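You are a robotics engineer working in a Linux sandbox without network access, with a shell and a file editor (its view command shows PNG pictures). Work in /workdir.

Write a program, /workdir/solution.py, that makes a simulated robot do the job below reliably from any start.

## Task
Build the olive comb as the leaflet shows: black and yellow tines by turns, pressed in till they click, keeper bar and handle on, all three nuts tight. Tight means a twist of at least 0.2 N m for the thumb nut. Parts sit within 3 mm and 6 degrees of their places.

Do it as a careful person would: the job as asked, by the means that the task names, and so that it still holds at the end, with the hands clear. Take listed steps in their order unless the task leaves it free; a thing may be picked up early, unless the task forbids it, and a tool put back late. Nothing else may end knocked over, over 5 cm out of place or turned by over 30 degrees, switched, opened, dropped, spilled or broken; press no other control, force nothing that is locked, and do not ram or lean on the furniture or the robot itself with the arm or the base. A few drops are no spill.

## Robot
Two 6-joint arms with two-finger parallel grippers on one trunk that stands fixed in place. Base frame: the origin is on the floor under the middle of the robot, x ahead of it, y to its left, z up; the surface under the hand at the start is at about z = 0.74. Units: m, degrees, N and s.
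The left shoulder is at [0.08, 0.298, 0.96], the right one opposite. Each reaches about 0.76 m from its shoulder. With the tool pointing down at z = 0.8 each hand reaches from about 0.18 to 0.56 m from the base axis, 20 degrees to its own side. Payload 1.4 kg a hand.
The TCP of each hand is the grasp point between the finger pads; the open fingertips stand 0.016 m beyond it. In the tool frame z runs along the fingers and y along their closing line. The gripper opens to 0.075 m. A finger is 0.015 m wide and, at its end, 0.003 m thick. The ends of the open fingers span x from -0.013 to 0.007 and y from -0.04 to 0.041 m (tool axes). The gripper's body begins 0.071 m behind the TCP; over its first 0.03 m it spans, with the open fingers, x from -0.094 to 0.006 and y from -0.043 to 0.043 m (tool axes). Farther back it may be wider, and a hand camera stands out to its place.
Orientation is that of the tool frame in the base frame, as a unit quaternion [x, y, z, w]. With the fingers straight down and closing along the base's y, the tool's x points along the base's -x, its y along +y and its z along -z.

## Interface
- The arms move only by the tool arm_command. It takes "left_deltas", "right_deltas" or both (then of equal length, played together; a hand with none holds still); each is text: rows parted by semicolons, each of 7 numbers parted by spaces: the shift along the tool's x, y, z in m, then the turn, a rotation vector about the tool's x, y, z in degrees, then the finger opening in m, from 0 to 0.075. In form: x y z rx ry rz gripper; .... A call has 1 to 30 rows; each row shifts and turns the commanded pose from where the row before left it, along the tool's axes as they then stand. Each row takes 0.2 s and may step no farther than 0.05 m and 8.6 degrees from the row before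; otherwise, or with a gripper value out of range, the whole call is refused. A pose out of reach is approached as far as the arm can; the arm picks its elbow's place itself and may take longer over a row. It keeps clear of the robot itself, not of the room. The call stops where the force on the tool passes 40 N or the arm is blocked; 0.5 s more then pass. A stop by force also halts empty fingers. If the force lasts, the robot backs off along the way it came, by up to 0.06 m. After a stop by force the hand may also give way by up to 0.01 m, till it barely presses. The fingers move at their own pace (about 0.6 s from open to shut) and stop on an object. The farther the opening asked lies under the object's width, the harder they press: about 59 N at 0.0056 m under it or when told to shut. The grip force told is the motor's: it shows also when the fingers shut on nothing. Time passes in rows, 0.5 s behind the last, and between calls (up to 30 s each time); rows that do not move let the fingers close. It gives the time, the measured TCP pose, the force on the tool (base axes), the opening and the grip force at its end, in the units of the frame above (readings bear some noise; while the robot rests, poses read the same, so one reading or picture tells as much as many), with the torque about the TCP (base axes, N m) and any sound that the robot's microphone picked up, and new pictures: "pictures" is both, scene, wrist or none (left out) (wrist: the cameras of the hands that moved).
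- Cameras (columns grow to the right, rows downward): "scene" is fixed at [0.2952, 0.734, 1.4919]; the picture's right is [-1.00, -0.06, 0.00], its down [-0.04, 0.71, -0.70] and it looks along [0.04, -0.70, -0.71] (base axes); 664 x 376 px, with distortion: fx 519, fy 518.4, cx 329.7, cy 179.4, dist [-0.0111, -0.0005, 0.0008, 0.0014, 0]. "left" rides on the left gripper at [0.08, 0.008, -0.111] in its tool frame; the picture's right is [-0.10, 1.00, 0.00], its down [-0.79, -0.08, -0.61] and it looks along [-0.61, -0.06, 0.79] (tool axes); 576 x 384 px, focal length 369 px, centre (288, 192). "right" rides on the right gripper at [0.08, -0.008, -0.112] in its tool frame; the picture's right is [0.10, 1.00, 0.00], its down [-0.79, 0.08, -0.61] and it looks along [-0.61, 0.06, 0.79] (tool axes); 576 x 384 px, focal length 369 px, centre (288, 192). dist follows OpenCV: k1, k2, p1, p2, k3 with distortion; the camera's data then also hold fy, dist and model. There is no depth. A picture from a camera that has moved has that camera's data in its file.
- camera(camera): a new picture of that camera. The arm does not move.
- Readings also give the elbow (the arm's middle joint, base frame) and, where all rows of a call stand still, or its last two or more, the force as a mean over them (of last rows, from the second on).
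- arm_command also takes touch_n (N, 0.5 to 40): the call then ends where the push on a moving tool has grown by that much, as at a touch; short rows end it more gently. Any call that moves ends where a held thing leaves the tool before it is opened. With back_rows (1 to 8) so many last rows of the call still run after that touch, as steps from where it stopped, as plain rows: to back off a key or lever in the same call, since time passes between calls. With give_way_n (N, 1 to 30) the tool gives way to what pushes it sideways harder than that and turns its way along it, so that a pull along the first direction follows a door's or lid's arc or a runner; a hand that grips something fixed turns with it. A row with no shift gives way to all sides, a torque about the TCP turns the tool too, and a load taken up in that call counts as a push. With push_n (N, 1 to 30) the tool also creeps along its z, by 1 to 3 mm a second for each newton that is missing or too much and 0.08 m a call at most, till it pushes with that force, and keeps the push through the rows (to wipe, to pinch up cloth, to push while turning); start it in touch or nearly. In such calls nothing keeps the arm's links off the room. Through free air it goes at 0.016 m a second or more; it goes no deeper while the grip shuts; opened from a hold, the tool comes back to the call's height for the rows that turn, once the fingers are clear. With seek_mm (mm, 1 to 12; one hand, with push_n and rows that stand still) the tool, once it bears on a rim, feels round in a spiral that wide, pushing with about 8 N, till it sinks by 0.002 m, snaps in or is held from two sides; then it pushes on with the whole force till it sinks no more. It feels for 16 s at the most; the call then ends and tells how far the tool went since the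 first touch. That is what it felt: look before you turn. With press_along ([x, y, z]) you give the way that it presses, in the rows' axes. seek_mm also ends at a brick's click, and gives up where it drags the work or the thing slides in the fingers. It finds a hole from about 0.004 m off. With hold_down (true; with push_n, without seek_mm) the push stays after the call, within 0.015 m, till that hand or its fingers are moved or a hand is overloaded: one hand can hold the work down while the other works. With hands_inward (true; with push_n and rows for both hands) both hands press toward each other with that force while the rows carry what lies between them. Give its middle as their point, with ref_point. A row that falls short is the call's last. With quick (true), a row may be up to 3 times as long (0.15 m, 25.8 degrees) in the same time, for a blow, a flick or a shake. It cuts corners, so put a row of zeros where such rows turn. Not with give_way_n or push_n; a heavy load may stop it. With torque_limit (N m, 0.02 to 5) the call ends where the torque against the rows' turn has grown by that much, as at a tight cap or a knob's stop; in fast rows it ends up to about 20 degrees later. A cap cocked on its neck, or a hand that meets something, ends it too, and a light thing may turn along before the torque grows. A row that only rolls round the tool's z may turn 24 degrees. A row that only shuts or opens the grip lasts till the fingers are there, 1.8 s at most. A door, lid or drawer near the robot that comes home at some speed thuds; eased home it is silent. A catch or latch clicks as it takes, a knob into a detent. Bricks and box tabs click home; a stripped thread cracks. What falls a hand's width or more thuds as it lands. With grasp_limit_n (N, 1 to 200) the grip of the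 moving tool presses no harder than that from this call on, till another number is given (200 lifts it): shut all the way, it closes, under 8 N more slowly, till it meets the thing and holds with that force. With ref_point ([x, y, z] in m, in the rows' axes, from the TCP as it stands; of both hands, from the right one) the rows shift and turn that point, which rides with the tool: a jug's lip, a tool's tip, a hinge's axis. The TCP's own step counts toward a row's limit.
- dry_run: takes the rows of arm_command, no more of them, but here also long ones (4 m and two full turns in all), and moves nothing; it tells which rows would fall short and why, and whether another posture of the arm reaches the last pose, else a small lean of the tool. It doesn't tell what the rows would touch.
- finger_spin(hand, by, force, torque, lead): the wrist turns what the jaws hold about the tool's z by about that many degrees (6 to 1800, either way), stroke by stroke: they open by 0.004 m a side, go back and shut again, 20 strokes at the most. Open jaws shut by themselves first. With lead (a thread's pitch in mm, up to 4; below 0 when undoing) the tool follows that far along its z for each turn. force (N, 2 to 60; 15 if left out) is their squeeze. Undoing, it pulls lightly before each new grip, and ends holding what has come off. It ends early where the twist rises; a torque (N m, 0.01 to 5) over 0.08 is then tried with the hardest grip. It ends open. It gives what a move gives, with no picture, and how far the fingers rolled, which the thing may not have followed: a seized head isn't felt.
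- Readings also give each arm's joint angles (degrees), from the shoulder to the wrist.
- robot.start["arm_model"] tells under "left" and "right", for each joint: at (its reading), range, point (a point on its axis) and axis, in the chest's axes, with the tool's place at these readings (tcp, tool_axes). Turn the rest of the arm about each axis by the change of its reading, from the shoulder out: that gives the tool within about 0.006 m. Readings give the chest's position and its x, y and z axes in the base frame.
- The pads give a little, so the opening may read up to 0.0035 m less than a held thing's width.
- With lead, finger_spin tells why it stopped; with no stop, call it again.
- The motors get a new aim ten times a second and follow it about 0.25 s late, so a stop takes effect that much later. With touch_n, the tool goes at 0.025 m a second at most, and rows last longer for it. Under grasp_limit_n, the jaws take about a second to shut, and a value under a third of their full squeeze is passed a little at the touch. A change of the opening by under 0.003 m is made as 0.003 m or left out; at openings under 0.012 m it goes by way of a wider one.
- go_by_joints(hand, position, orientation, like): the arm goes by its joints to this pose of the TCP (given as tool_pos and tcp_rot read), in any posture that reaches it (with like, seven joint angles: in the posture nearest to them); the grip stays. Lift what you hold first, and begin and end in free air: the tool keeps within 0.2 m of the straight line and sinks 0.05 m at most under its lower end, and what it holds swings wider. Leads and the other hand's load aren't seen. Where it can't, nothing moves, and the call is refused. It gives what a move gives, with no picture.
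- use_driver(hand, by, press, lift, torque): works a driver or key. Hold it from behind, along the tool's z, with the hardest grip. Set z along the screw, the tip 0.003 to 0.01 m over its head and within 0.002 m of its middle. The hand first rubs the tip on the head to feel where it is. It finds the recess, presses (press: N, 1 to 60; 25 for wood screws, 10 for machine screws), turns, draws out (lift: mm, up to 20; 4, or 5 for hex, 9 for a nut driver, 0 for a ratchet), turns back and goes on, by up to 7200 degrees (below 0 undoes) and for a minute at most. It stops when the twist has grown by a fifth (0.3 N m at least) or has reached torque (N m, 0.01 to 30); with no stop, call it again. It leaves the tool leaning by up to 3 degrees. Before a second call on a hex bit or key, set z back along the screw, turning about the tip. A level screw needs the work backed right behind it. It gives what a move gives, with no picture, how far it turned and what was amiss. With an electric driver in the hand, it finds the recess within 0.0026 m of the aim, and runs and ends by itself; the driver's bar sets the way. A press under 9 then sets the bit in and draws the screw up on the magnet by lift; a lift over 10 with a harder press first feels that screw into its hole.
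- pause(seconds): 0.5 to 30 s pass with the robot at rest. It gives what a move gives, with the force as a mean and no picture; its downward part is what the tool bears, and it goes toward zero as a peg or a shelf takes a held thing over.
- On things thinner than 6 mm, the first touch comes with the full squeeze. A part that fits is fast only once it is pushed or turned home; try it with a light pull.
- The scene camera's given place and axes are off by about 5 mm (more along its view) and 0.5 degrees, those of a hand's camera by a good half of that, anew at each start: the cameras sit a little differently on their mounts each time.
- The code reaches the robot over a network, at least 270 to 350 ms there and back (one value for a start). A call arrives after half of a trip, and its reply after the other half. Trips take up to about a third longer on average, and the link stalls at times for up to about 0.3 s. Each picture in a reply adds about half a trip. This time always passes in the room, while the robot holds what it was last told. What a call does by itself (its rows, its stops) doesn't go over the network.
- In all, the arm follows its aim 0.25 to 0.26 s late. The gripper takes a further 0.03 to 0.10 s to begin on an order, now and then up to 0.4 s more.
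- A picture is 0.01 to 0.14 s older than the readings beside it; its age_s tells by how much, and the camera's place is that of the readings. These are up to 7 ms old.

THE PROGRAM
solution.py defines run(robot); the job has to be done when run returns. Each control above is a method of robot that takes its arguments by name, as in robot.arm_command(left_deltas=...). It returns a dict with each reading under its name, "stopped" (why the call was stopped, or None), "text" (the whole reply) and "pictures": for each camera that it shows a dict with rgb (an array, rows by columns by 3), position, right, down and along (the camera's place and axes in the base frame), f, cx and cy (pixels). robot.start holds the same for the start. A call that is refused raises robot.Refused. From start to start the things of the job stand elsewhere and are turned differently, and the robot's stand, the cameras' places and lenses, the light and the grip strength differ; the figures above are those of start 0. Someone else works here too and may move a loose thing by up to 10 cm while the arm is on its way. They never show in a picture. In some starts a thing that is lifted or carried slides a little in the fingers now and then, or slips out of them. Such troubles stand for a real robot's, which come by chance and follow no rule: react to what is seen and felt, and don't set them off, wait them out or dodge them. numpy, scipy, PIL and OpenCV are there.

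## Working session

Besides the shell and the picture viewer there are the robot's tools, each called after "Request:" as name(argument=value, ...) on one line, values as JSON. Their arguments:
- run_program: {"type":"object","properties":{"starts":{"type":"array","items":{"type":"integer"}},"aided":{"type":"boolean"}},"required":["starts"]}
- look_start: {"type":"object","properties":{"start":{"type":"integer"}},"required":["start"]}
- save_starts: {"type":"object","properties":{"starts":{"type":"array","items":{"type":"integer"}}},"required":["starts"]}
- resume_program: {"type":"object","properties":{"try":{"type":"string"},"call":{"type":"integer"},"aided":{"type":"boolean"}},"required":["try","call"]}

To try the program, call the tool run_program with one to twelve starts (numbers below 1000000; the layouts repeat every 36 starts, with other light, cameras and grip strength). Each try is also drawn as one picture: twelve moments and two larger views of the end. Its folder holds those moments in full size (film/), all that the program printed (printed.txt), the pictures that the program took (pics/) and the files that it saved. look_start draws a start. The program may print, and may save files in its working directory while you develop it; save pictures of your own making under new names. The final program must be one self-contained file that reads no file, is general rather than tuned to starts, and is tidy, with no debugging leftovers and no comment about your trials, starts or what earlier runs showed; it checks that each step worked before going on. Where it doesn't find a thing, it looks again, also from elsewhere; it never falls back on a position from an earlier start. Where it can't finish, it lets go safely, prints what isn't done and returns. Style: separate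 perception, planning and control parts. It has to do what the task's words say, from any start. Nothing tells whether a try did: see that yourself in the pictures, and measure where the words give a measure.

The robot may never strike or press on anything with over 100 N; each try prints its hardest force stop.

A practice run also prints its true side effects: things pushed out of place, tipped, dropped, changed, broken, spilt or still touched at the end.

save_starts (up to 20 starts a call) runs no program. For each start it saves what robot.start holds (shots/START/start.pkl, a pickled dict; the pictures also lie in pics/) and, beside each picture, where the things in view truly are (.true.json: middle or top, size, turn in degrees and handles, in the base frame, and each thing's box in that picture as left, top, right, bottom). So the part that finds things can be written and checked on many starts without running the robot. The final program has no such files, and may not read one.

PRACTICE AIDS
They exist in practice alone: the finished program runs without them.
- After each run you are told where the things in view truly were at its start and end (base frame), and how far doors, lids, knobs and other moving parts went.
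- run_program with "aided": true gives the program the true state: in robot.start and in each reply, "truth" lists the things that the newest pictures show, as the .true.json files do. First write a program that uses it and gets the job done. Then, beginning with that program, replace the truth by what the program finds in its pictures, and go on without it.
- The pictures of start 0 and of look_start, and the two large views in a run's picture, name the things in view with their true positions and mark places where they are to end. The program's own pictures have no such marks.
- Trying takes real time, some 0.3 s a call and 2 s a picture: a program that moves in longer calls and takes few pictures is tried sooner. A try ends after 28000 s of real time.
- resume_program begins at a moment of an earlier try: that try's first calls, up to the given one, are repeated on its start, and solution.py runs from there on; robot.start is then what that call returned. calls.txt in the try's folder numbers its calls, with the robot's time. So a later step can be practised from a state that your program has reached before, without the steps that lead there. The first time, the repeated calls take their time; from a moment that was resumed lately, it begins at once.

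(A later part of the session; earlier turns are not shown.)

```bash
cd /workdir && cat src/e_grips.py; cat build.py; cat dev/x4.py dev/rec.py
```

```text
# =============================================================================================
# Planning: grips
# =============================================================================================

TAKING, LEAVING = 16 * MM, 9 * MM       # how much wider than a thing the fingers open


@dataclass(frozen=True, eq=False)
class Step:
    """A part and its seat in the head's frame."""
    name: str
    seat: np.ndarray
    rise: float         # how far above the seat it begins to engage
    enough: float       # nearer to the seat than this, it has found its way


class Grips:
    """The ways to hold a thing: tool poses in its frame, for each grip and each turn about its z
    that leaves the thing alike."""

    def __init__(self, shape, turns, grips):
        grips = [(tool, width, *rest) for tool, width, *rest in grips
                 if room(hand_shape(round((width + LEAVING) / MM)), tool, shape.cloud) > 2 * MM]
        self.turns = np.array([turn(z=2 * np.pi * i / turns) for i in range(turns)])
        tools, self.widths, self.costs, self.for_fitting = map(np.array, zip(*grips))
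        self.tools = self.turns @ tools[:, None]


def grips_at(points, width, depth, headings, leans, best_lean=0, cost=0.0, for_fitting=True):
    """Grips whose pads meet the thing beside a point, `depth` beyond the TCP (mm, degrees).

    Those that lean much serve only to fetch a thing from afar, and not to fit it.
    """
    return [(shift(*np.array(point) * MM) @ leaning(heading * DEG, lean * DEG)
             @ shift(z=-depth * MM), width * MM, cost + ((lean - best_lean) / 40)**2,
             for_fitting and lean - best_lean < 25)
            for point, heading, lean in grid(points, headings, leans)]


def tine_grips(height):
    """Grips for a tine that stands, and for one that has fallen."""
    fallen = [(0, 0, 32)]
    return (grips_at([(0, 0, height)], 9.4, 3, [0], (6, 14, 22, 30, 38, 46), 22)
            + grips_at(fallen, 9.4, 14.5, [0], (56, 125, 138), 90, 2)
            + grips_at(fallen, 9.4, 12.5, [0], (70, 90, 110), 90, 2)
            + grips_at(fallen, 9.4, 14.5, [0], (-42, -55), -60, 3)
            + grips_at(fallen, 9.4, 12.5, [0], (-70, -90), -90, 2))


LEANS = (-10, 0, 10, 20, 30, 40, 48)
BLOCKS = [(143, 0, 21), (-143, 0, 21)]
GRIPS = {name: Grips(SHAPES[name], turns, grips) for name, turns, grips in [
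    ("head", 1, grips_at([(0, -73, 10)], 32, 10.5, (90, -90), LEANS)
     + grips_at([(0, -80, 12.5)], 32, 13, [90], [53], cost=1)
     + grips_at(BLOCKS, 25, 10.5, (0, 180), LEANS, cost=6)
     + grips_at(BLOCKS, 31, 10.5, (90, -90), LEANS, cost=2)
     + grips_at([(0, 0, 18.5)], 18.2, 11.5, (0, 180), (-10, 0, 10, 20, 30))),
    ("bar", 2, grips_at([(0, 0, 6.5)], 24, 11.5, [0], (-6, 0, 6, 12))
     + grips_at([(0, 0, 6.5)], 24, 14, [0], (24, 36, 46))
     + grips_at([(-60, 0, 6.5), (60, 0, 6.5)], 24, 11.5, [0], (-10, 0, 10), 0, 4, False)
     + grips_at([(-120, 0, 6.5), (120, 0, 6.5)], 24, 11.5, [0], (-10, 0, 10), 0, 8, False)),
    ("handle", 1, grips_at([(0, 22, 13)], 26, 7, [90], (-10, 0, 10))
     + grips_at([(0, 22, 13)], 26, 7, [-90], (10, 20, 30), 15)
     + grips_at([(0, 22, 13), (0, -5, 13)], 26, 7, (90, -90), (-30, -20, *LEANS), 0, 0, False)),
    *[(name, 24, grips_at([(0, 0, 11.5)], 27, 9.5, [0], LEANS, 10)
       + grips_at([(0, 0, 12.5)], 27, 13, [0], [53], 10)) for name in NUTS],
    *[(name, 24, tine_grips(40 if colour == YELLOW else 56)) for name, colour in TINES.items()]]}
GRIPS["post"] = Grips(SHAPES[NUTS[0]], 12,     # the fingertips are just over the bar, at a stud
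                      grips_at([(4, 0, 9)], 27, 16, [0], (15, 32, 46, 58), 45))


def crowding(name, place, points, wider):
    """What the nearness of points and table costs each way to hold a thing: [grip, turn]."""
    grips = GRIPS[name]
    points = points[length(points - place[:3, 3]) < 0.35]
    clear = np.zeros(grips.tools.shape[:2])
    for grip, tools in enumerate(place @ grips.tools):
        hand = hand_shape(round(grips.widths[grip] / MM), round(wider / MM))
        over_table = apply(tools, hand.corners)[..., 2].min(1) > TABLE_Z
        for index in np.flatnonzero(over_table & (abs(tools[:, 2, 1]) < 0.3)):
            clear[grip, index] = room(hand, tools[index], points)
    return np.where(clear > 2 * MM, 3 * ramp(clear, 10 * MM, 0)**2, np.inf)


def hold_costs(world, name, places, crowded, reserve, rise=0.0):
    """What it costs to hold a thing at these places and above them: [place, side, grip, turn]."""
    grips = GRIPS[name]
    costs = np.full((len(places), len(SIDES), *crowded.shape), np.inf, np.float32)
    free = np.isfinite(crowded) & (grips.for_fitting[:, None] | (rise == 0))
    tools = places[:, None] @ grips.tools[free]
    own = (crowded + grips.costs[:, None] / 2)[free]
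    for index, side in enumerate(SIDES):
        costs[:, index, free] = own + np.max([effort(world, side, shift(z=z) @ tools, reserve)
                                              for z in {0.0, rise}], 0)
    return costs


def costs_at(world, name, place, wider, rise=0.0, reserve=SCANT):
    """What it costs to hold a thing at one place among the other things: [side, grip, turn]."""
    crowded = crowding(name, place, obstacles(moved(world, name, place), [name]), wider)
    return hold_costs(world, name, place[None], crowded, reserve, rise)[0]


def taking_costs(world, name, reserve=SCANT):
    """What it costs to take a thing from where it is."""
    rise = LIFT * (world.parent[name] == "rack")
    return costs_at(world, name, world.pose(name), TAKING, rise, reserve)


def cheapest(costs):
    """The index of the least cost, or None if all are infinite."""
    return np.unravel_index(costs.argmin(), costs.shape) if np.isfinite(costs).any() else None


def plan_grip(world, name, target, rise=0.0):
    """The (side, grip, turn) with which to take a thing that is to go to a target, or None."""
    leaving = costs_at(world, name, target, LEAVING, rise).min(-1, keepdims=True)
    return cheapest(taking_costs(world, name) + leaving)


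def can_take(world, name, reserve=SCANT):
    return bool(cheapest(taking_costs(world, name, reserve)))


STROKES = {8: 0.0, 6: 0.7, 4: 2.0}      # a stroke's length in turns of a nut's grips, and its cost
TURNING_HAND = np.array([point for point in grid(*[range(-120, 121, 15)] * 2, range(15, 240, 15))
                         if np.hypot(*point[:2]) <= min(30 + point[2], 120)]) * MM


def stroke_costs(world, nuts, holding, posts, reserve):
    """From the costs of holding a nut at these places, those of turning it clockwise while the
    other hand is at its post: [place, side, grip, turn, stroke].

    Short of its end, a stroke has to pass a hold with the fingertips over the part under the nut.
    """
    tools = GRIPS[NUTS[0]].tools
    apart = np.stack([wrist_room(world, {side: nuts[:, None, None] @ tools,
                                         OTHER[side]: posts[:, index, None, None]})
                      for index, side in enumerate(SIDES)], 1)
    holding = (holding + 25 * (1 + tools[..., 2, 2])    # a leaning hand feels less
               + np.where(apart > 8 * MM + reserve / 2, 4 * ramp(apart, 50 * MM, 0)**2, np.inf))
    crosswise = np.where(abs(tools[..., 0, 1]) > 0.7, 0, np.inf)
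    return np.stack([cost + np.max([np.roll(holding, i, -1) for i in range(count + 1)], 0)
                     + np.min([np.roll(crosswise, i, -1) for i in range(count - 1)], 0)
                     for count, cost in STROKES.items()], -1)


def best_posts(world, seat, places, reserve, without=()):
    """How the other hand best holds an end of the head at these places, while a nut is turned on
    a seat: costs and tool poses, [place, side that turns]. Each hand keeps to its own side."""
    head, costs, tools = world.pose("head"), [], []
    without = {*without, *(name for name in NUTS if world.parent[name] == "head")}
    points = np.vstack([obstacles(world, without), apply(head @ seat, TURNING_HAND)])
    for stud in BAR_STUDS:
        end = shift(stud.x, stud.y, stud.seat)
        leftward = places[:, 1, :3] @ unit((end - seat)[:3, 3] * [1, 1, 0])
        crowded = crowding("post", head @ end, points, TAKING)
        costs.append(np.where(np.outer(leftward, [1, -1])[..., None, None] > 0.35,
                              hold_costs(world, "post", places @ end, crowded, reserve), np.inf))
        tools.append(end @ GRIPS["post"].tools)
    tools = np.reshape(tools, (-1, 4, 4))
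    costs = np.stack(costs, 2).reshape(len(places), len(SIDES), len(tools))[:, ::-1]
    return costs.min(-1), places[:, None] @ tools[costs.argmin(-1)]


def turning_costs(world, step, posts):
    """What it costs to turn a nut with the head where it is: [side, grip, turn, stroke]."""
    nut = world.pose("head") @ step.seat
    holding = costs_at(world, step.name, nut, LEAVING)
    return stroke_costs(world, nut[None], holding[None], posts[None], SCANT)[0]


def plan_post(world, step):
    """The side that is to turn a nut, and the other hand's post; or None."""
    (costs,), (posts,) = best_posts(world, step.seat, world.pose("head")[None], SCANT)
    choice = cheapest(costs + turning_costs(world, step, posts).min((1, 2, 3)))
    return choice and (SIDES[choice[0]], posts[choice])


def plan_stroke(world, step, side, post):
    """The first hold and the angle of a stroke that turns a nut, or None."""
    choice = cheapest(turning_costs(world, step, np.array([post, post]))[SIDES.index(side)])
    return choice and (GRIPS[step.name].tools[choice[:2]], list(STROKES)[choice[2]] * 15 * DEG)


# =============================================================================================
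# Planning: places on the table
# =============================================================================================

FINGER_ROOM = 25 * MM
SETTING_DOWN = 7 * MM           # by which the head may miss its place


def moved(world, name, place, parent=None):
    """The world as it will be with a thing in another place."""
    then = world.fork()
    then.put(name, place, parent=parent)
    return then


def foreseen(world, station, steps):
    """The world as it will be with the head at a station and these steps done."""
    then = moved(world, "head", station)
    for step in steps:
        then.put(step.name, step.seat, parent="head")
    return then


def footprint(name, place=np.eye(4)):
    return thinned(apply(place, SHAPES[name].cloud) * [1, 1, 0], 12 * MM)


def outline(world, name):
    """The footprint of a thing with all that is on it, in its frame."""
    return np.vstack([footprint(part, world.relative(part, name))
                      for part in world.family(name) if part in (name, "handle")])


def gaps(world, names, places, points):
    """How far, seen from above, points keep from these things at each of their places."""
    under = [footprint(name, world.pose(name)) for name in names if name in world.place]
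    tree = cKDTree(np.vstack(under + [np.zeros((1, 3))])[:, :2])
    return tree.query(apply(places, points)[..., :2], distance_upper_bound=0.08)[0].min(-1)


def overhang(world, places, points):
    """How far points reach beyond what is known to be table, at each of their places."""
    spots = apply(places, points)[..., :2]
    return np.maximum(world.table[0] - spots, spots - world.table[1]).max((-1, -2))


def table_places(world, name, spacing, yaws):
    """Places all over the table at which a thing would be well supported."""
    xs, ys = (np.arange(low, high, spacing) for low, high in zip(*world.table))
    places = on_table(*np.transpose(grid(xs, ys, yaws))) @ LYING[name]
    return places[overhang(world, places, 0.9 * footprint(name)) < 0]


def station_costs(world, places, steps, reserve):
    """The places at which the head could stand for these steps, and what each of them costs."""
    here = world.pose("head")
    later = foreseen(world, here, steps)

    def elsewhere():
        return (places != here).any((1, 2))

    costs = (4.0 * elsewhere() + 3 * length(places[:, :2, 3] - here[:2, 3])
             + 0.5 * abs(wrap(yaw_of(places) - yaw_of(here))))
    points = outline(later, "head")
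    if later.parent["handle"] == "head":
        costs[overhang(world, places, apply(HANDLE_SEAT, np.array([[0, 20 * MM, 0]]))) > 0] = np.inf
    for name, least, enough in (("rack", 12 * MM, 40 * MM), ("leaflet", 20 * MM, 70 * MM)):
        gap = gaps(world, [name], places, points)
        costs += np.where(gap > least, 2 * ramp(gap, enough, least), np.inf)
    places, costs = places[np.isfinite(costs)], costs[np.isfinite(costs)]
    costs += 3 * ramp(overhang(world, places, np.zeros((1, 3))), -70 * MM, -15 * MM)**2
    for name in world.loose_parts():
        in_the_way = gaps(world, [name], places, points) < FINGER_ROOM
        costs[in_the_way] += 1.5 if can_take(world, name) else np.inf

    def reserves():
        return reserve + SETTING_DOWN * elsewhere()[:, None]

    def off_head(then):
        return set(SHAPES) - set(then.family("head"))

    def holding(name, seat, then, rise):
        crowded = crowding(name, here @ seat, obstacles(then, off_head(then) | {name}), LEAVING)
        return hold_costs(world, name, places @ seat, crowded, reserves(), rise)

    def steadying(seat):
        return best_posts(later, seat, places, reserves(), off_head(later))

    for seat in (step.seat for step in steps if step.name in NUTS):
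        costs += steadying(seat)[0].min(1) / 4
    for index in sorted(range(len(steps)), key=lambda i: GRIPS[steps[i].name].tools.size):
        step = steps[index]
        best = np.argsort(costs)[:min(np.isfinite(costs).sum(),
                                      2000000 // GRIPS[step.name].tools.size)]
        places, costs = places[best], costs[best]
        then = foreseen(world, here, steps[:index])
        held = holding(step.name, step.seat, then, step.rise)
        if step.name in NUTS:
            post_costs, posts = steadying(step.seat)
            held = (stroke_costs(world, places @ step.seat, held, posts, reserve).min(-1)
                    + post_costs[..., None, None] / 4)
        if world.parent[step.name] == "rack":
            held = (held + taking_costs(world, step.name, reserve).min(-1, keepdims=True)) / 3
        costs = costs + held.min((1, 2, 3))
    moving = (holding("head", np.eye(4), world, 0.0) + taking_costs(world, "head")).min((1, 2, 3))
    costs = costs + elsewhere() * np.minimum(moving / 2, 6)
    return places[np.isfinite(costs)], costs[np.isfinite(costs)]


def stations(world, steps):
    """Places for the head, each with the first steps that it is good for; the best come first."""
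    places = np.concatenate([world.pose("head")[None],
                             table_places(world, "head", 20 * MM, np.arange(0, 360, 10) * DEG)])
    breaks = [i for i, step in enumerate(steps) if step.name in ("bar", "handle") and i > 0]
    counts = sorted({len(steps), *breaks}, reverse=True)
    for reserve, count in dict.fromkeys(grid((AMPLE, SCANT), counts) + grid((AMPLE, SCANT), [1])):
< truncated lines 304-331 >
...ld, name, place):
            yield place


def touches(name, way):
    """The ways to slide a thing: where to touch, from under its middle, the hold and the opening.

    The fingertips go behind it. A nut may lie too far off for that, but is light enough to go
    along under the flat of a finger. A hand on its side can lean more, and so it reaches farther.
    """
    if name in NUTS:
        return [(shift(z=SHAPES[name].corners[:, 2].max()),
                 leaning(0, 76 * DEG) @ turn(z=roll * np.pi / 2)
                 @ shift(2 * MM, roll * (OPEN / 2 + 4 * MM), -8 * MM), OPEN) for roll in (1, -1)]
    return [(shift(*(-way * behind * MM), 7 * MM),
             leaning(0, lean * DEG) @ turn(z=roll * np.pi / 2) @ shift(z=-16 * MM),
             0 if roll else 40 * MM)
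            for lean, roll in grid((0, 20, -20), [0]) + grid((30, 40, 48), (1, -1))
            for behind in (26, 36, 48, 60, 72)]


def plan_slide(world, name, reserve=SCANT):
    """The side, hold, opening and shift that slide a thing to where it can be gripped, or None."""
    place, others = world.pose(name), set(SHAPES) - {name}
    side, around = nearer_side(place[:3, 3]), obstacles(world, [name])
    way = unit(np.array([0.45, ARM_BASE[side][1, 3]]) - place[:2, 3])
    far = next((far for far in np.arange(20, 150, 25) * MM
                if can_take(moved(world, name, shift(*(way * far)) @ place), name, reserve)), None)
    if far is None:
        return None
    slide = shift(*(way * (far + 20 * MM)))
    passed = between(place, slide @ place, np.linspace(0.3, 1, 6))
    if gaps(world, others, passed, footprint(name)).min() < 8 * MM:
        return None
    for aside, (touch, hold, opening) in grid((0, 12, -12, 25, -25), touches(name, way)):
        tool = shift(*place[:3, 3]) @ touch @ turn(z=bearing(side, place[:3, 3]) + aside * DEG) @ hold
        tools, hand = between(tool, slide @ tool, (0, 0.5, 1)), hand_shape(round(opening / MM))
        if (in_reach(world, side, tools, reserve).all()
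                and all(room(hand, tool, around) > 8 * MM for tool in tools)
                and (name in NUTS or room(hand, tool, obstacles(world, others)) > 5 * MM)):
            return side, inverse(place) @ tool, opening, slide
    return None


def plan_clearing(world, name):
    """The (thing, place) move that lets a hand get at a thing behind it, or None."""
    def gets_at(then):
        return can_take(then, name) or plan_slide(then, name)

    for other in [*world.loose_parts(), "head"]:
        if other != name and gets_at(moved(world, other, np.eye(4))):
            for place in halts(world, world, other, 0.0):
                if gets_at(moved(world, other, place)):
                    return other, place
    return None


def plan_arrangement(world, steps):
    """The (thing, place) moves that bring the first steps within reach, and how many of them."""
    for station, served in stations(world, steps):
        moves = moves_for(world.fork(), station, served)
        if moves is not None:
            return moves, len(served)
    raise Trouble(f"the {steps[0].name} cannot be brought to its place")


def fitting_costs(world, step):
    """What it costs each side and grip to fit a part; with an ample reserve, if any of them can."""
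    for reserve in (AMPLE, SCANT):
        costs = costs_at(world, step.name, world.pose("head") @ step.seat, LEAVING, step.rise, reserve)
        if cheapest(costs) and step.name not in TINES:      # a tine cannot change hands
            break
    return costs.min(-1)


def moves_for(world, station, steps):
    """The moves that take the head to a station and have the parts at hand there, or None."""
    moves, names = [], [step.name for step in steps]
    for name in dict.fromkeys([names[0], *world.loose_parts()]):
        index = names.index(name) if name in names else len(names)
        then, onward = foreseen(world, station, steps[:index]), 0.0
        if name in names:
            onward = fitting_costs(then, steps[index])
            if not cheapest(onward) or (name in NUTS and not plan_post(then, steps[index])):
                return None
        if world.parent[name] == "head":
            continue
        clear = gaps(then, then.family("head"), world.pose(name), SHAPES[name].cloud) > 15 * MM
        at_hand = {reserve: clear and (name not in names or cheapest(
            taking_costs(then, name, reserve).min(-1) + onward)) for reserve in (SCANT, AMPLE)}
        if at_hand[SCANT if name in TINES else AMPLE]:
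            continue
        halt = next(halts(world, then, name, onward), None)
        if halt is not None:
            moves.append((name, halt))
            world.put(name, halt)
        elif not at_hand[SCANT]:
            return None
    if (station == world.pose("head")).all():
        return moves
    if not plan_grip(world, "head", station):
        onward = costs_at(world, "head", station, LEAVING).min(-1)
        moves.append(("head", next(halts(world, world, "head", onward), None)))
        if moves[-1][1] is None:
            return None
    return moves + [("head", station)]


def leaflet_steps(world):
    """The parts in the leaflet's order. Of like parts, the one nearest the head comes first."""
    def nearest_first(names):
        return sorted(names, key=lambda name: length(world.relative(name, "head")[:3, 3]))

    def onto(name, stud):
        seat = shift(stud.x, stud.y, stud.seat) @ turn(z=stud.heading)
        return Step(name, seat, stud.top - stud.seat, 10 * MM)

    tines = [Step(name, shift(x, 0, SOCKET_TOP), TINE_PEG, 6.5 * MM)
             for colour, sockets in ((YELLOW, SOCKET_X[1::2]), (BLACK, SOCKET_X[::2]))
             for name, x in zip(nearest_first(t for t in TINES if TINES[t] == colour), sockets)]
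    first, second, last = nearest_first(NUTS)
    return [*tines,
            Step("bar", BAR_SEAT, SOCKET_TOP + TINE_HEIGHT[BLACK] - BAR_SEAT[2, 3], 9 * MM),
            onto(first, BAR_STUDS[0]), onto(second, BAR_STUDS[1]),
            Step("handle", HANDLE_SEAT, HANDLE_STUD.top - 7 * MM, 5.5 * MM),
            onto(last, HANDLE_STUD)]
# build.py [final | devmain [run snaplabel]]
import glob,sys,pickle,zlib,base64
s=''.join(open(f).read() for f in sorted(glob.glob('/workdir/src/*.py'))).rstrip()+'\n'
open('/workdir/dev/sol.py','w').write(s)
if len(sys.argv)>1:
    if sys.argv[1]!='final':
        snap=label=None;n=0
        if len(sys.argv)>2:
            label=sys.argv[3];n,b=pickle.load(open(glob.glob(f'/workdir/runs/{sys.argv[2]}/snaps.pkl')[0],'rb'))[label];snap=base64.b64encode(b).decode();print('resume at call',n)
        s+=open('/workdir/dev/rec.py').read()+open(f'/workdir/dev/{sys.argv[1]}.py').read()+f'\nSNAP_LABEL={label!r}\nSNAP={snap!r}\nSNAP_BASE={n}\n'
    compile(s,'s','exec')
    open('/workdir/solution.py','w').write(s)
def main(job, rec, label):
    w, a = job.world, job.arms
    if not label:
        job.look_round(); listed_last(job, rec); rec.snap('surveyed')
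    try:
        while job.steps:
            rec.snap(job.steps[0].name)
            job.persist(job.steps[0]); job.steps.pop(0)
        print('done')
    except Trouble as t: print('GAVE UP', t); say('GAVE UP', t)
    job.withdraw()

# ---------------- dev only
import pickle, time as _time, traceback, base64, zlib
np.set_printoptions(precision=2, suppress=True, linewidth=200)
_OUT = []
import sys as _sys, types as _types
_m = _sys.modules['solx'] = _types.ModuleType('solx')
for _c in (Lead, Step): _c.__module__ = 'solx'; setattr(_m, _c.__name__, _c)
_REC = None
def say(*a):
    _OUT.append('[%d %.0f] ' % (len(_REC.log) - 1, _REC.t) + ' '.join(('%.2f' % x) if isinstance(x, float) else str(x) for x in a))
class Rec:
    def __init__(s, robot):
        global _REC
        _REC = s
        s.robot = robot; s.start = robot.start; s.Refused = robot.Refused; s.log = [('start', {}, robot.start)]; s.t = robot.start.get('time', 0); s.snaps = {}; s.job = None; s.t0 = _time.time()
    def __getattr__(s, name):
        def f(**kw):
            r = getattr(s.robot, name)(**kw)
            k = dict(r); s.t = r.get('time', s.t)
            if r.get('pictures'):
                k['pictures'] = {c: {**p, 'rgb': None} for c, p in r['pictures'].items()}
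                if s.job: k['world'] = zlib.compress(pickle.dumps(s.job.world.__dict__), 1)
            if s.job: k['aim_before'] = dict(s.job.arms.aim)
            k['real'] = _time.time() - s.t0
            s.log.append((name, kw, k))
            extra = [l for l in r['text'].split('\n') if 'out of reach' in l or not l.startswith(('time', 'left', 'right', 'chest', 'stops so', 'stopped'))]
            if name != 'camera' and (extra or r.get('stopped')): say('  TEXT', r.get('stopped') or '', '|'.join(extra)[:300])
            return r
        return f
    def snap(s, label):
        j = s.job
        s.snaps[label] = (len(s.log) - 1 + SNAP_BASE * (s.start['time'] > 0), zlib.compress(pickle.dumps((j.world.__dict__, {k: v for k, v in j.arms.__dict__.items() if k not in ('robot', 'world', 'reply')}, {k: v for k, v in j.__dict__.items() if k not in ('arms', 'world', 'lookout', 'hands', 'start', 'runners')}, {k: v for k, v in j.hands.__dict__.items() if k not in ('arms', 'world', 'lookout')})), 1))
        say('SNAP', label); say('  stretch', *[j.world.errors[h][STRETCH] / DEG for h in SIDES])
    def save(s):
        say('real time', _time.time() - s.t0, 'cpu', _time.process_time(), 'pictures', sum(len(r.get('pictures') or ()) for _, _, r in s.log))
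        pickle.dump(s.log, open('log.pkl', 'wb')); pickle.dump(s.snaps, open('snaps.pkl', 'wb')); open('out.txt', 'w').write('\n'.join(_OUT) + '\n')
_fitted = fitted
_M = []
def fitted(*a, **k):
    t, m = _fitted(*a, **k); _M.append('%d/%d' % (m.shown, m.expected)); return t, m
def _seeing(f):
    def g(world, view, name, *a, **k):
        before = world.place[name]; _M.clear()
        tool = world.pose(view.camera)
        ok = f(world, view, name, *a, **k); d = inverse(before) @ world.place[name]
        say('  ' + f.__name__, view.camera, name, ok, *_M, (d[:3, 3] / MM).round(1), (rotation_vector(d) / DEG).round(1), 'arm', ((world.pose(view.camera) - tool)[:3, 3] / MM).round(1))
        return ok
    return g
track, recognise = _seeing(track), _seeing(recognise)
def _moving(f):
    def g(self, side, goal, *a, **k):
        r = f(self, side, goal, *a, **k)
        say('   ', f.__name__, side[0], (goal[:3, 3] / MM).round(), 'lean %d' % round(np.arccos(min(1, -goal[2, 2])) / DEG), 'miss', (self.miss(side, goal) / MM).round(1), 'bias', (self.lead[side].terms[:, 0] / DEG).round(1), self.lead[side].terms[:, 1].round(1), 'F', self.reply[side + '_contact_force'], 'gap %.1f' % (self.world.gap[side] / MM))
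        return r
    return g
Arms.travel, Arms.glide = _moving(Arms.travel), _moving(Arms.glide)
def _short(x):
    if isinstance(x, np.ndarray): return '(%.3f %.3f %d)' % (x[0, 3], x[1, 3], yaw_of(x) / DEG) if x.shape == (4, 4) else str(x.round(3)) if x.size < 7 else 'arr%d' % len(x)
    if isinstance(x, Step): return x.name
    if isinstance(x, View): return 'v'
    if isinstance(x, (tuple, list)): return '(' + ' '.join(map(_short, x)) + ')'
    return '%.4f' % x if isinstance(x, float) else str(x)[:30]
def _traced(f):
    def g(self, *a, **k):
        say('>', f.__name__, *map(_short, a))
        r = f(self, *a, **k)
        if r is not None: say('<', f.__name__, _short(r))
        return r
    return g
for _c, _names in ((Hands, 'take insert set_down let_go move put_back slide'), (NutRunner, 'wring run_down'), (Lookout, 'survey find_again find sits review'), (Arms, 'press twist')):
    for _n in _names.split():
        if hasattr(_c, _n): setattr(_c, _n, _traced(getattr(_c, _n)))
_aim = NutRunner.aim
def _aim2(self):
    try: _aim(self)
    finally:
        o = OTHER[self.side]; say('  POST', o, (self.arms.miss(o, self.post) / MM).round(1), self.arms.reply[o + '_contact_force'], 'room %d' % (wrist_room(self.world, {h: self.world.pose(h) for h in SIDES}) / MM))
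NutRunner.aim = _aim2
def true_angle(self):
    T = self.arms.reply.get('truth') or []
    H = [t for t in T if t['name'] == 'comb head']; N = [t for t in T if 'nut' in t['name'] and length(np.array(t['centre']) - self.nut[:3, 3]) < .045 and t['centre'][2] > .76]
    return ((H[0]['yaw'] - N[0]['yaw']) % 360 if H and N else np.nan), (H[0]['yaw'] if H else np.nan)
_wring = NutRunner.wring
def _wring2(self, *a):
    n, h = true_angle(self); r = _wring(self, *a); n2, h2 = true_angle(self)
    say('WRUNG', self.step.name, 'lean %d' % round(np.arccos(min(1, -self.hold[2, 2])) / DEG), 'nut %.0f head %.0f' % ((n2 - n + 180) % 360 - 180, h2 - h), 'W', r, 'at %.0f' % n2); return r
NutRunner.wring = _wring2
def listed_last(job, rec):
    cs = [t['centre'] for t in rec.start.get('truth') or [] if 'nut' in t['name']]
    if cs:
        ks = [i for i, s in enumerate(job.steps) if s.name in NUTS]; names = [job.steps[i].name for i in ks]
        far = [min(length(job.world.pose(n)[:3, 3] - c) for c in cs) for n in names]
        if np.argmax(far) == 2: names[1:] = names[:0:-1]
        for i, n in zip(ks, names): s = job.steps[i]; job.steps[i] = Step(n, s.seat, s.rise, s.enough)
_hos = height_over_seat
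def height_over_seat(world, view, name, seat):
    _M.clear(); h = _hos(world, view, name, seat); say('  HEIGHT', name, h and float(h / MM), *_M, truth(name[:3], world.pose(name)[:3, 3])); return h
_pa = plan_arrangement
def plan_arrangement(world, steps):
    t = _time.process_time(); m = _pa(world, steps); say('  PLAN', _short(m[::-1]), 'cpu', _time.process_time() - t); return m
_do = Job.do
def _do2(self, step):
    try: return _do(self, step)
    except Trouble as t:
        say('TROUBLE', t, [f.name for f in traceback.extract_tb(t.__traceback__) if f.name != 'g'][2:]); _REC.snap('trouble%d' % (len(_REC.log) - 1)); raise
Job.do = _do2
def truth(name, near=None):
    for _, _, r in _REC.log[::-1]:
        if r.get('pictures'):
            ts = [t for t in r.get('truth') or [] if name in t['name']]
            if near is not None: ts = sorted(ts, key=lambda t: length(np.array(t['centre']) - near))[:1]
            return [(t['centre'], t['yaw'], t['tilt']) for t in ts]
def run(robot):
    rec = Rec(robot)
    try:
        resumed = robot.start.get('time', 1) > 0
        if resumed:
            first = robot.start if 'left_tool_pos' in robot.start else robot.pause(seconds=0.5)
            rec.start = {**first, 'pictures': {'scene': dict(right=[1, 0, 0], down=[0, 1, 0], along=[0, 0, 1], position=[0, 0, 0])}}
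        job = rec.job = Job(rec)
        if SNAP and resumed:
            w, a, j, h = pickle.loads(zlib.decompress(base64.b64decode(SNAP)))
            job.world.__dict__.update(w); job.arms.__dict__.update(a); job.__dict__.update(j); job.hands.__dict__.update(h)
        main(job, rec, SNAP_LABEL if resumed else None)
    except Exception:
        say(traceback.format_exc()); print(_OUT[-1][-200:])
    finally:
        rec.save()
```

```bash
cd /workdir && cat dev/x9.py; sed -n 300,335p src/e_grips.py; cat dev/tr.sh dev/st.py; ls runs | tail -30
```

```text
_sc = stroke_costs; LEAN = [None]
def stroke_costs(*a):
    c = _sc(*a)
    if LEAN[0] is not None:
        leans = np.arccos((-GRIPS[NUTS[0]].tools[:, 0, 2, 2]).clip(-1, 1)) / DEG
        c = c + (100 * abs(leans - LEAN[0]))[:, None, None]
    return c
def wring(self, force, rows, way=1):
    self.aim()
    start = max(np.arange(0, self.span - WRING + DEG, 15 * DEG), key=lambda angle: abs((turn(z=-angle - 5 * DEG) @ self.hold)[0, 1]))
    if way < 0: start += WRING
    self.roll(0, start)
    self.arms.set_fingers(self.side, NUT_WIDTH + 2 * MM)
    if force:
        self.hold = shift(z=-4 * MM) @ self.hold
        self.bear([start] * 4, force * EASING_IN)
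    n, h = true_angle(self)
    self.grip(FULL_GRIP)
    self.bear(start + way * WRING * ramp(np.arange(rows + 3), -1, rows - 1), force)
    twist = self.arms.twist(self.side, self.nut[:3, 3]); F = self.arms.reply[self.side + '_contact_force']
    self.bear([self.angle() - way * DEG] * 3, np.linspace(force, 0, 3))
    self.release(4, start); n2, h2 = true_angle(self)
    self.world.place[self.step.name] = self.step.seat
    say('EXP', force, rows, way, round(np.arccos(min(1, -self.hold[2, 2])) / DEG), round(np.arctan2(*(turn(z=-start) @ self.hold)[1::-1, 1]) / DEG), '%.0f %.0f' % ((n2 - n + 180) % 360 - 180, h2 - h), twist, F)
    return (n2 - n + 180) % 360 - 180
COMBOS = [(0, 6, 8), (30, 25, 8), (10, 6, 8), (48, 25, 8), (0, 25, 0), (30, 6, 8), (10, 25, 8), (30, 25, 16), (30, 25, 0), (20, 25, 8)]
def main(job, rec, label):
    w, a = job.world, job.arms
    if not label:
        job.look_round(); listed_last(job, rec); rec.snap('surveyed'); job.steps = job.steps[11:]
    try:
        while job.steps:
            rec.snap(job.steps[0].name); last = job.steps[0]
            job.persist(job.steps[0]); job.steps.pop(0)
        r = job.runners[last]; rec.snap('tight')
        n = sum(float(l.split(' nut ')[2].split()[0]) for l in _OUT if 'WRUNG ' + last.name in l)
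        k = int(abs(rec.start['left_tool_pos'][0]) * 1e4) % 2 * 5
        with r.steadied():
            for lean, rows, force in COMBOS[k:k + 5] if np.isfinite(n) else []:
                LEAN[0] = 0
                for _ in range(9):
                    if n > 10: n += wring(r, 16, 15, -1)
                LEAN[0] = lean; say('COMBO', lean, rows, force, 'from %.0f' % n)
                for _ in range(4): n += wring(r, force, rows)
        print('done')
    except Trouble as t: print('GAVE UP', t); say('GAVE UP', t)
    job.withdraw()
                             table_places(world, "head", 20 * MM, np.arange(0, 360, 10) * DEG)])
    breaks = [i for i, step in enumerate(steps) if step.name in ("bar", "handle") and i > 0]
    counts = sorted({len(steps), *breaks}, reverse=True)
    for reserve, count in dict.fromkeys(grid((AMPLE, SCANT), counts) + grid((AMPLE, SCANT), [1])):
        good, costs = station_costs(world, places, steps[:count], reserve)
        for index in np.argsort(costs)[[i for i in (0, 1, 3, 8, 20, 50) if i < len(costs)]]:
            yield good[index], steps[:count]


def halts(world, then, name, onward):
    """Free places to which a thing can go now, and from which it can go on later.

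    `then` is the later world, and `onward` what each side and grip will cost at the far end.
    """
    yaws = [0] if name in NUTS else np.arange(0, 360, 20) * DEG
    places = table_places(world, name, 25 * MM, yaws)
    others = set(SHAPES) - set(world.family(name))
    points = SHAPES[name].cloud[::5] if name in TINES else outline(world, name)
    gap = np.min([gaps(state, others, places, points) for state in (world, then)], 0)
    places, gap = places[gap > FINGER_ROOM], gap[gap > FINGER_ROOM]
    alone = crowding(name, on_table(0, 0, 0) @ LYING[name], np.zeros((1, 3)), TAKING)
    there = hold_costs(world, name, places, alone, AMPLE).min(-1)
    taken = taking_costs(world, name).min(-1)
    costs = ((there + taken).min((1, 2)) + (there + onward).min((1, 2))
             + 2 * ramp(gap, 80 * MM, 0) + length(places[:, :3, 3] - world.pose(name)[:3, 3]))
    for _ in range(12):
        if not np.isfinite(costs).any():
            break
        place = places[costs.argmin()]
        costs[length(places[:, :3, 3] - place[:3, 3]) < 40 * MM] += 1
        later = costs_at(then, name, place, TAKING).min(-1) + onward
        if cheapest(later) and plan_grip(world, name, place):
            yield place


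def touches(name, way):
#!/bin/bash
# tr.sh RUNPREFIX : troubles per start
for d in /workdir/runs/$1*; do echo "== $(basename $d)"; awk '/SNAP [a-z]/ && !/SNAP trouble/ {s=$4" "$5" "$6} /TROUBLE|GAVE|Error/ {print s": "$0}' $d/out.txt | sed "s/TROUBLE the //; s/is not where it was/LOST/; s/'//g" | cut -c1-170; done
# wrings: lean:nut degrees/head degrees/reading
import sys,glob,re
for d in sorted(glob.glob(f'/workdir/runs/{sys.argv[1]}*')):
    print('\n==',d.split('start')[1],end='')
    for l in open(d+'/out.txt'):
        t=l.split()
        if 'SNAP nut' in l: print('\n',t[0][1:],end=' ')
        if 'TROUBLE' in l: print('!'+t[0][1:],end=' ')
        if 'torque grew' in l: print('S',end=' ')
        if '> move head' in l: print('MOVE',end=' ')
        if 'WRUNG' in l: print('L%s:%s%s/%d'%(t[6],t[8],'h'+t[10] if t[10] not in('0','-0') else '',float(t[12])*100),end=' ')
        if 'COMBO' in l: print('\n  ',t[0][1:],*t[3:],end=' > ')
        if ' EXP ' in l: print(('L%s:'%t[6] if t[5]=='1' else '')+'%s%s/%d'%(t[8],'h'+t[9] if t[9] not in('0','-0') else '',abs(float(t[10]))*100),end=' ')
print()
040_start1
041_start1
042_start380
042_start381
042_start382
042_start385
042_start386
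042_start387
042_start388
042_start389
042_start390
042_start391
042_start393
042_start395
043_start380
043_start385
043_start387
043_start395
044_start382
044_start385
044_start390
044_start391
045_start380
045_start382
045_start385
045_start386
045_start387
045_start390
045_start393
045_start395
```

```bash
cd /workdir && ls runs/044_start382; grep -n "def wring" -A28 runs/044_start382/*.py | tail -40; for d in runs/043* runs/044*; do echo == $d; grep -E "EXP|WRUNG|STEP" $d/out.txt | cut -c1-220 | head -20; done | head -120
```

```text
calls.txt
film
film.png
log.pkl
out.txt
pics
printed.txt
snaps.pkl
solution.py
2453-    def tighten(self):
2454-        self.steady()
2455-        for _ in range(self.step.wrings + 5):
2456-            if len(self.twists) >= self.step.wrings and self.twists[-1] >= TIGHT:
2457-                return
2458-            if not self.twists:
2459-                self.run_down()
2460-            twist = self.wring()
2461-            self.twists = [*self.twists, twist] if twist > SNUG else []
2462-        raise Trouble(f"the {self.step.name} does not get tight")
--
2700:def wring(self, force=HOLD_DOWN, way=1):
2701-    self.aim()
2702-    start = max(np.arange(0, self.span - WRING + DEG, 15 * DEG), key=lambda angle: abs((turn(z=-angle - 5 * DEG) @ self.hold)[0, 1]))
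2703-    if way < 0: start += WRING
2704-    say('WRING', force, way, 'lean %d' % round(np.arccos(-self.hold[2, 2]) / DEG), 'closing %d' % round(np.arctan2(*(turn(z=-start) @ self.hold)[1::-1, 1]) / DEG))
2705-    self.roll(0, start)
2706-    self.arms.set_fingers(self.side, NUT_WIDTH + 2 * MM)
2707-    if force:
2708-        self.hold = shift(z=-4 * MM) @ self.hold
2709-        self.bear([start] * 4, force * EASING_IN)
2710-    state(self)
2711-    self.grip(FULL_GRIP); state(self)
2712-    for k in range(1, 7):
2713-        self.bear([start + way * k * 5 * DEG] * 2, force); state(self)
2714-    twist = self.arms.twist(self.side, self.nut[:3, 3])
2715-    self.bear([self.angle() - way * 4 * DEG] * 3, np.linspace(force, 0, 3)); state(self)
2716-    self.release(4, start); state(self)
2717-    return twist
2718-NutRunner.wring = wring
2719-def main(job, rec, label):
2720-    w, a = job.world, job.arms
2721-    if not label:
2722-        job.look_round(); rec.snap('surveyed'); job.steps = [job.steps[11]] + job.steps[-2:]
2723-        c = [t['centre'] for t in rec.start['truth'] if 'nut' in t['name']][0]
2724-        s = job.steps[-1]; job.steps[-1] = Step(min(NUTS, key=lambda n: length(w.pose(n)[:3, 3] - c)), s.seat, s.rise, s.enough, s.wrings)
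2725-    try:
2726-        while job.steps:
2727-            rec.snap(job.steps[0].name); last = job.steps[0]
2728-            job.persist(job.steps[0]); job.steps.pop(0)
== runs/043_start380
== runs/043_start385
== runs/043_start387
== runs/043_start395
== runs/044_start382
== runs/044_start385
== runs/044_start390
== runs/044_start391
```

```bash
cd /workdir && cat dev/wr3.py; python dev/wr3.py 044 2>&1 | cut -c1-200 | head -70
```

```text
# per wring: hand rotation, gaps, displacement of both hands
import sys; sys.path.insert(0,'dev')
from rp import *
for d in sorted(glob.glob(f'/workdir/runs/{sys.argv[1]}*')):
    R=Run(os.path.basename(d)); lines=[(int(l[1:].split()[0]),l) for l in open(d+'/out.txt') if l.startswith('[')]
    a=[i for i,l in lines if 'SNAP nut' in l]
    a=a[-1] if a and len(sys.argv)<3 else 0
    print(d[-3:])
    for i,l in lines:
        if i>a and '< twist' in l:
            n,k,r=R.L[i];p=R.L[i-1][2];q=R.L[i+1][2]
            h='left' if 'left_deltas' in k else 'right';o=OTHER[h]
            rot=lambda r:Rotation.from_quat(r[h+'_tcp_rot'])
            f=lambda v:' '.join('%4.0f'%x for x in v)
            print(i,h[0],'lean %d'%(np.arccos(-rot(p).as_matrix()[2,2])/DEG),'rot',f((rot(r)*rot(p).inv()).as_rotvec()/DEG),'back',f((rot(q)*rot(r).inv()).as_rotvec()/DEG),'d',f((np.array(r[h+'_tool_pos'])-p[h+'_tool_pos'])/MM),'gap %.1f %.1f'%(p[h+'_finger_gap']/MM,r[h+'_finger_gap']/MM),'G%d'%r[h+'_gripper_force'],'F',f(r[h+'_contact_force']),'W',l.split()[-1][:4],'post d',f((np.array(r[o+'_tool_pos'])-p[o+'_tool_pos'])/MM),'F',f(r[o+'_contact_force']))
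382
250 r lean 2 rot   -0   -1   -5 back    1    0    3 d    0   -0    0 gap 25.9 25.9 G55 F    3   -0    5 W 0.24 post d    0    0    0 F    0    1    9
267 r lean 3 rot    0   -0   -5 back    1    0    3 d    0   -0    0 gap 25.9 25.9 G54 F    5   -2    5 W 0.29 post d    0    0    0 F    2   -2    9
287 r lean 2 rot   -0   -0   -5 back    1    0    2 d   -1   -1    0 gap 25.9 25.9 G55 F    3   -1    5 W 0.41 post d    0    0    0 F   -2    2    9
303 r lean 3 rot   -0   -0   -4 back    1    0    2 d   -1    0    0 gap 26.3 26.3 G54 F   -1    0    5 W 0.53 post d    0    0    0 F    2   -2    8
332 r lean 5 rot   -0   -1   -5 back    1    0    2 d   -1   -1    0 gap 25.9 25.9 G55 F    3   -2   13 W 0.47 post d    0    0    0 F    0    0   11
349 r lean 7 rot   -0    0    6 back   -1   -1   -3 d    0   -1    0 gap 26.3 26.3 G55 F   -0   -0   14 W -0.3 post d   -0   -0    0 F   -0   -1   10
365 r lean 7 rot    0    0    5 back   -1   -1   -2 d    1   -1    0 gap 25.9 25.9 G55 F    0   -0   14 W -0.3 post d    0    0    0 F    1   -3    7
381 r lean 7 rot    0    0    5 back   -0   -1   -3 d    0    0    0 gap 25.9 25.9 G55 F    1    0   13 W -0.3 post d    0    0    0 F    2   -2    8
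385
375 l lean 3 rot    0   -0   -6 back    0    0    3 d    0   -0    1 gap 26.1 26.1 G52 F   -2   -0    5 W 0.27 post d    0    0    0 F    0   -0    9
390 l lean 3 rot    0   -0   -5 back   -0   -0    2 d    0   -0    0 gap 26.1 26.1 G53 F   -2   -1    5 W 0.33 post d    0    0    0 F   -1   -0    9
405 l lean 3 rot    0    0   -5 back    0   -1    2 d    0   -0   -1 gap 26.1 26.1 G52 F    3    2    7 W 0.42 post d    0    0    0 F    1    1   10
422 l lean 3 rot    0    0   -5 back    0   -0    3 d    0    0    0 gap 25.7 25.7 G53 F   -2   -2    5 W 0.43 post d   -0    0    0 F   -0   -0   11
448 l lean 3 rot    0   -0   -6 back    0   -0    1 d    1    1   -0 gap 26.4 26.1 G53 F    1   -0   13 W 0.39 post d    0    0    0 F   -0   -1   11
465 l lean 4 rot   -0   -0    5 back   -1    0   -3 d   -0    0    0 gap 26.1 26.1 G53 F    3    1   12 W -0.4 post d    0    0    0 F   -2   -2    8
481 l lean 3 rot   -0    0    5 back   -0   -0   -2 d   -0    0   -0 gap 26.1 26.1 G53 F   -3   -2   11 W -0.2 post d   -0    0    0 F    1    0    8
497 l lean 4 rot   -0   -0    6 back   -0    0   -2 d    0    0    0 gap 26.1 26.1 G53 F    9    2   11 W -0.3 post d    0   -0    0 F   -2   -2   10
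390
293 l lean 1 rot   -0   -0   -6 back   -0   -0    3 d   -0    0   -0 gap 26.1 26.1 G56 F   -3    1    7 W 0.30 post d   -0    0    0 F    2    1    8
310 l lean 1 rot   -0   -0   -5 back    0   -0    2 d    0   -0    0 gap 26.1 26.1 G56 F   -1    0    7 W 0.34 post d    0    0    0 F    1    1    7
326 l lean 1 rot   -0    0   -5 back   -0   -1    2 d    0    0   -0 gap 26.1 26.1 G56 F   -1   -0    8 W 0.38 post d    0    0    0 F   -0    1    7
342 l lean 1 rot   -0    0   -5 back   -0   -1    2 d    0    0   -0 gap 26.1 26.1 G55 F   -7    3    6 W 0.59 post d    0    0    0 F    0   -0   10
367 l lean 1 rot   -0    0   -5 back   -0   -1    2 d    0    0    0 gap 26.1 26.1 G56 F    0   -0   15 W 0.62 post d   -0    0    0 F   -0    0    9
383 l lean 0 rot    0   -0    5 back   -1    1   -2 d   -0    0   -0 gap 25.7 25.7 G55 F    3   -2   13 W -0.4 post d    0    0    0 F    0    0    6
400 l lean 0 rot    0   -0    6 back   -1    1   -2 d    0    0    0 gap 26.1 26.1 G56 F    3   -2   13 W -0.3 post d    0    0    0 F   -2   -1    9
417 l lean 0 rot    0   -0    5 back   -1    0   -2 d   -0    0   -0 gap 25.7 25.7 G56 F    2   -2   13 W -0.3 post d    0    0    0 F   -0    1    8
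391
329 r lean 0 rot   -0   -0   -4 back   -0   -0    1 d   -0   -0    0 gap 26.2 26.2 G55 F    2   -0    6 W 0.61 post d    0    0   -0 F    4   -3    8
345 r lean 1 rot   -0   -0   -5 back   -0   -0    2 d   -1    1    0 gap 25.9 25.9 G54 F   -3   -0    4 W 0.38 post d    0    0    0 F    1   -0    9
377 r lean 1 rot   -0   -0   -4 back    0   -0    3 d   -0    1    0 gap 26.6 26.6 G55 F   -4    1    6 W 0.40 post d    0    0    0 F    1    1    9
393 r lean 1 rot   -0   -0   -4 back    0    0    3 d    0   -0    0 gap 26.2 26.2 G54 F    6   -3    6 W 0.86 post d    0    0    0 F    1    0    8
421 r lean 1 rot    0   -0   -5 back    1    0    3 d    0    1    0 gap 25.9 25.9 G55 F    2   -1   13 W 0.57 post d    0    0    0 F   -1    0   10
437 r lean 1 rot    0    0    5 back    0   -1   -2 d    0    0    0 gap 25.9 25.9 G54 F    2    1   16 W -0.2 post d   -1   -1   -0 F   -5    5   11
453 r lean 1 rot    0    0    5 back    0   -1   -3 d    1    0    0 gap 25.9 25.9 G54 F    2    0   16 W -0.3 post d    0    0    0 F    1   -1    8
469 r lean 1 rot    0    0    5 back    0   -1   -3 d    0   -0   -0 gap 25.9 25.9 G55 F   -4    0   16 W -0.2 post d   -0   -0    0 F    0    1    9
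```

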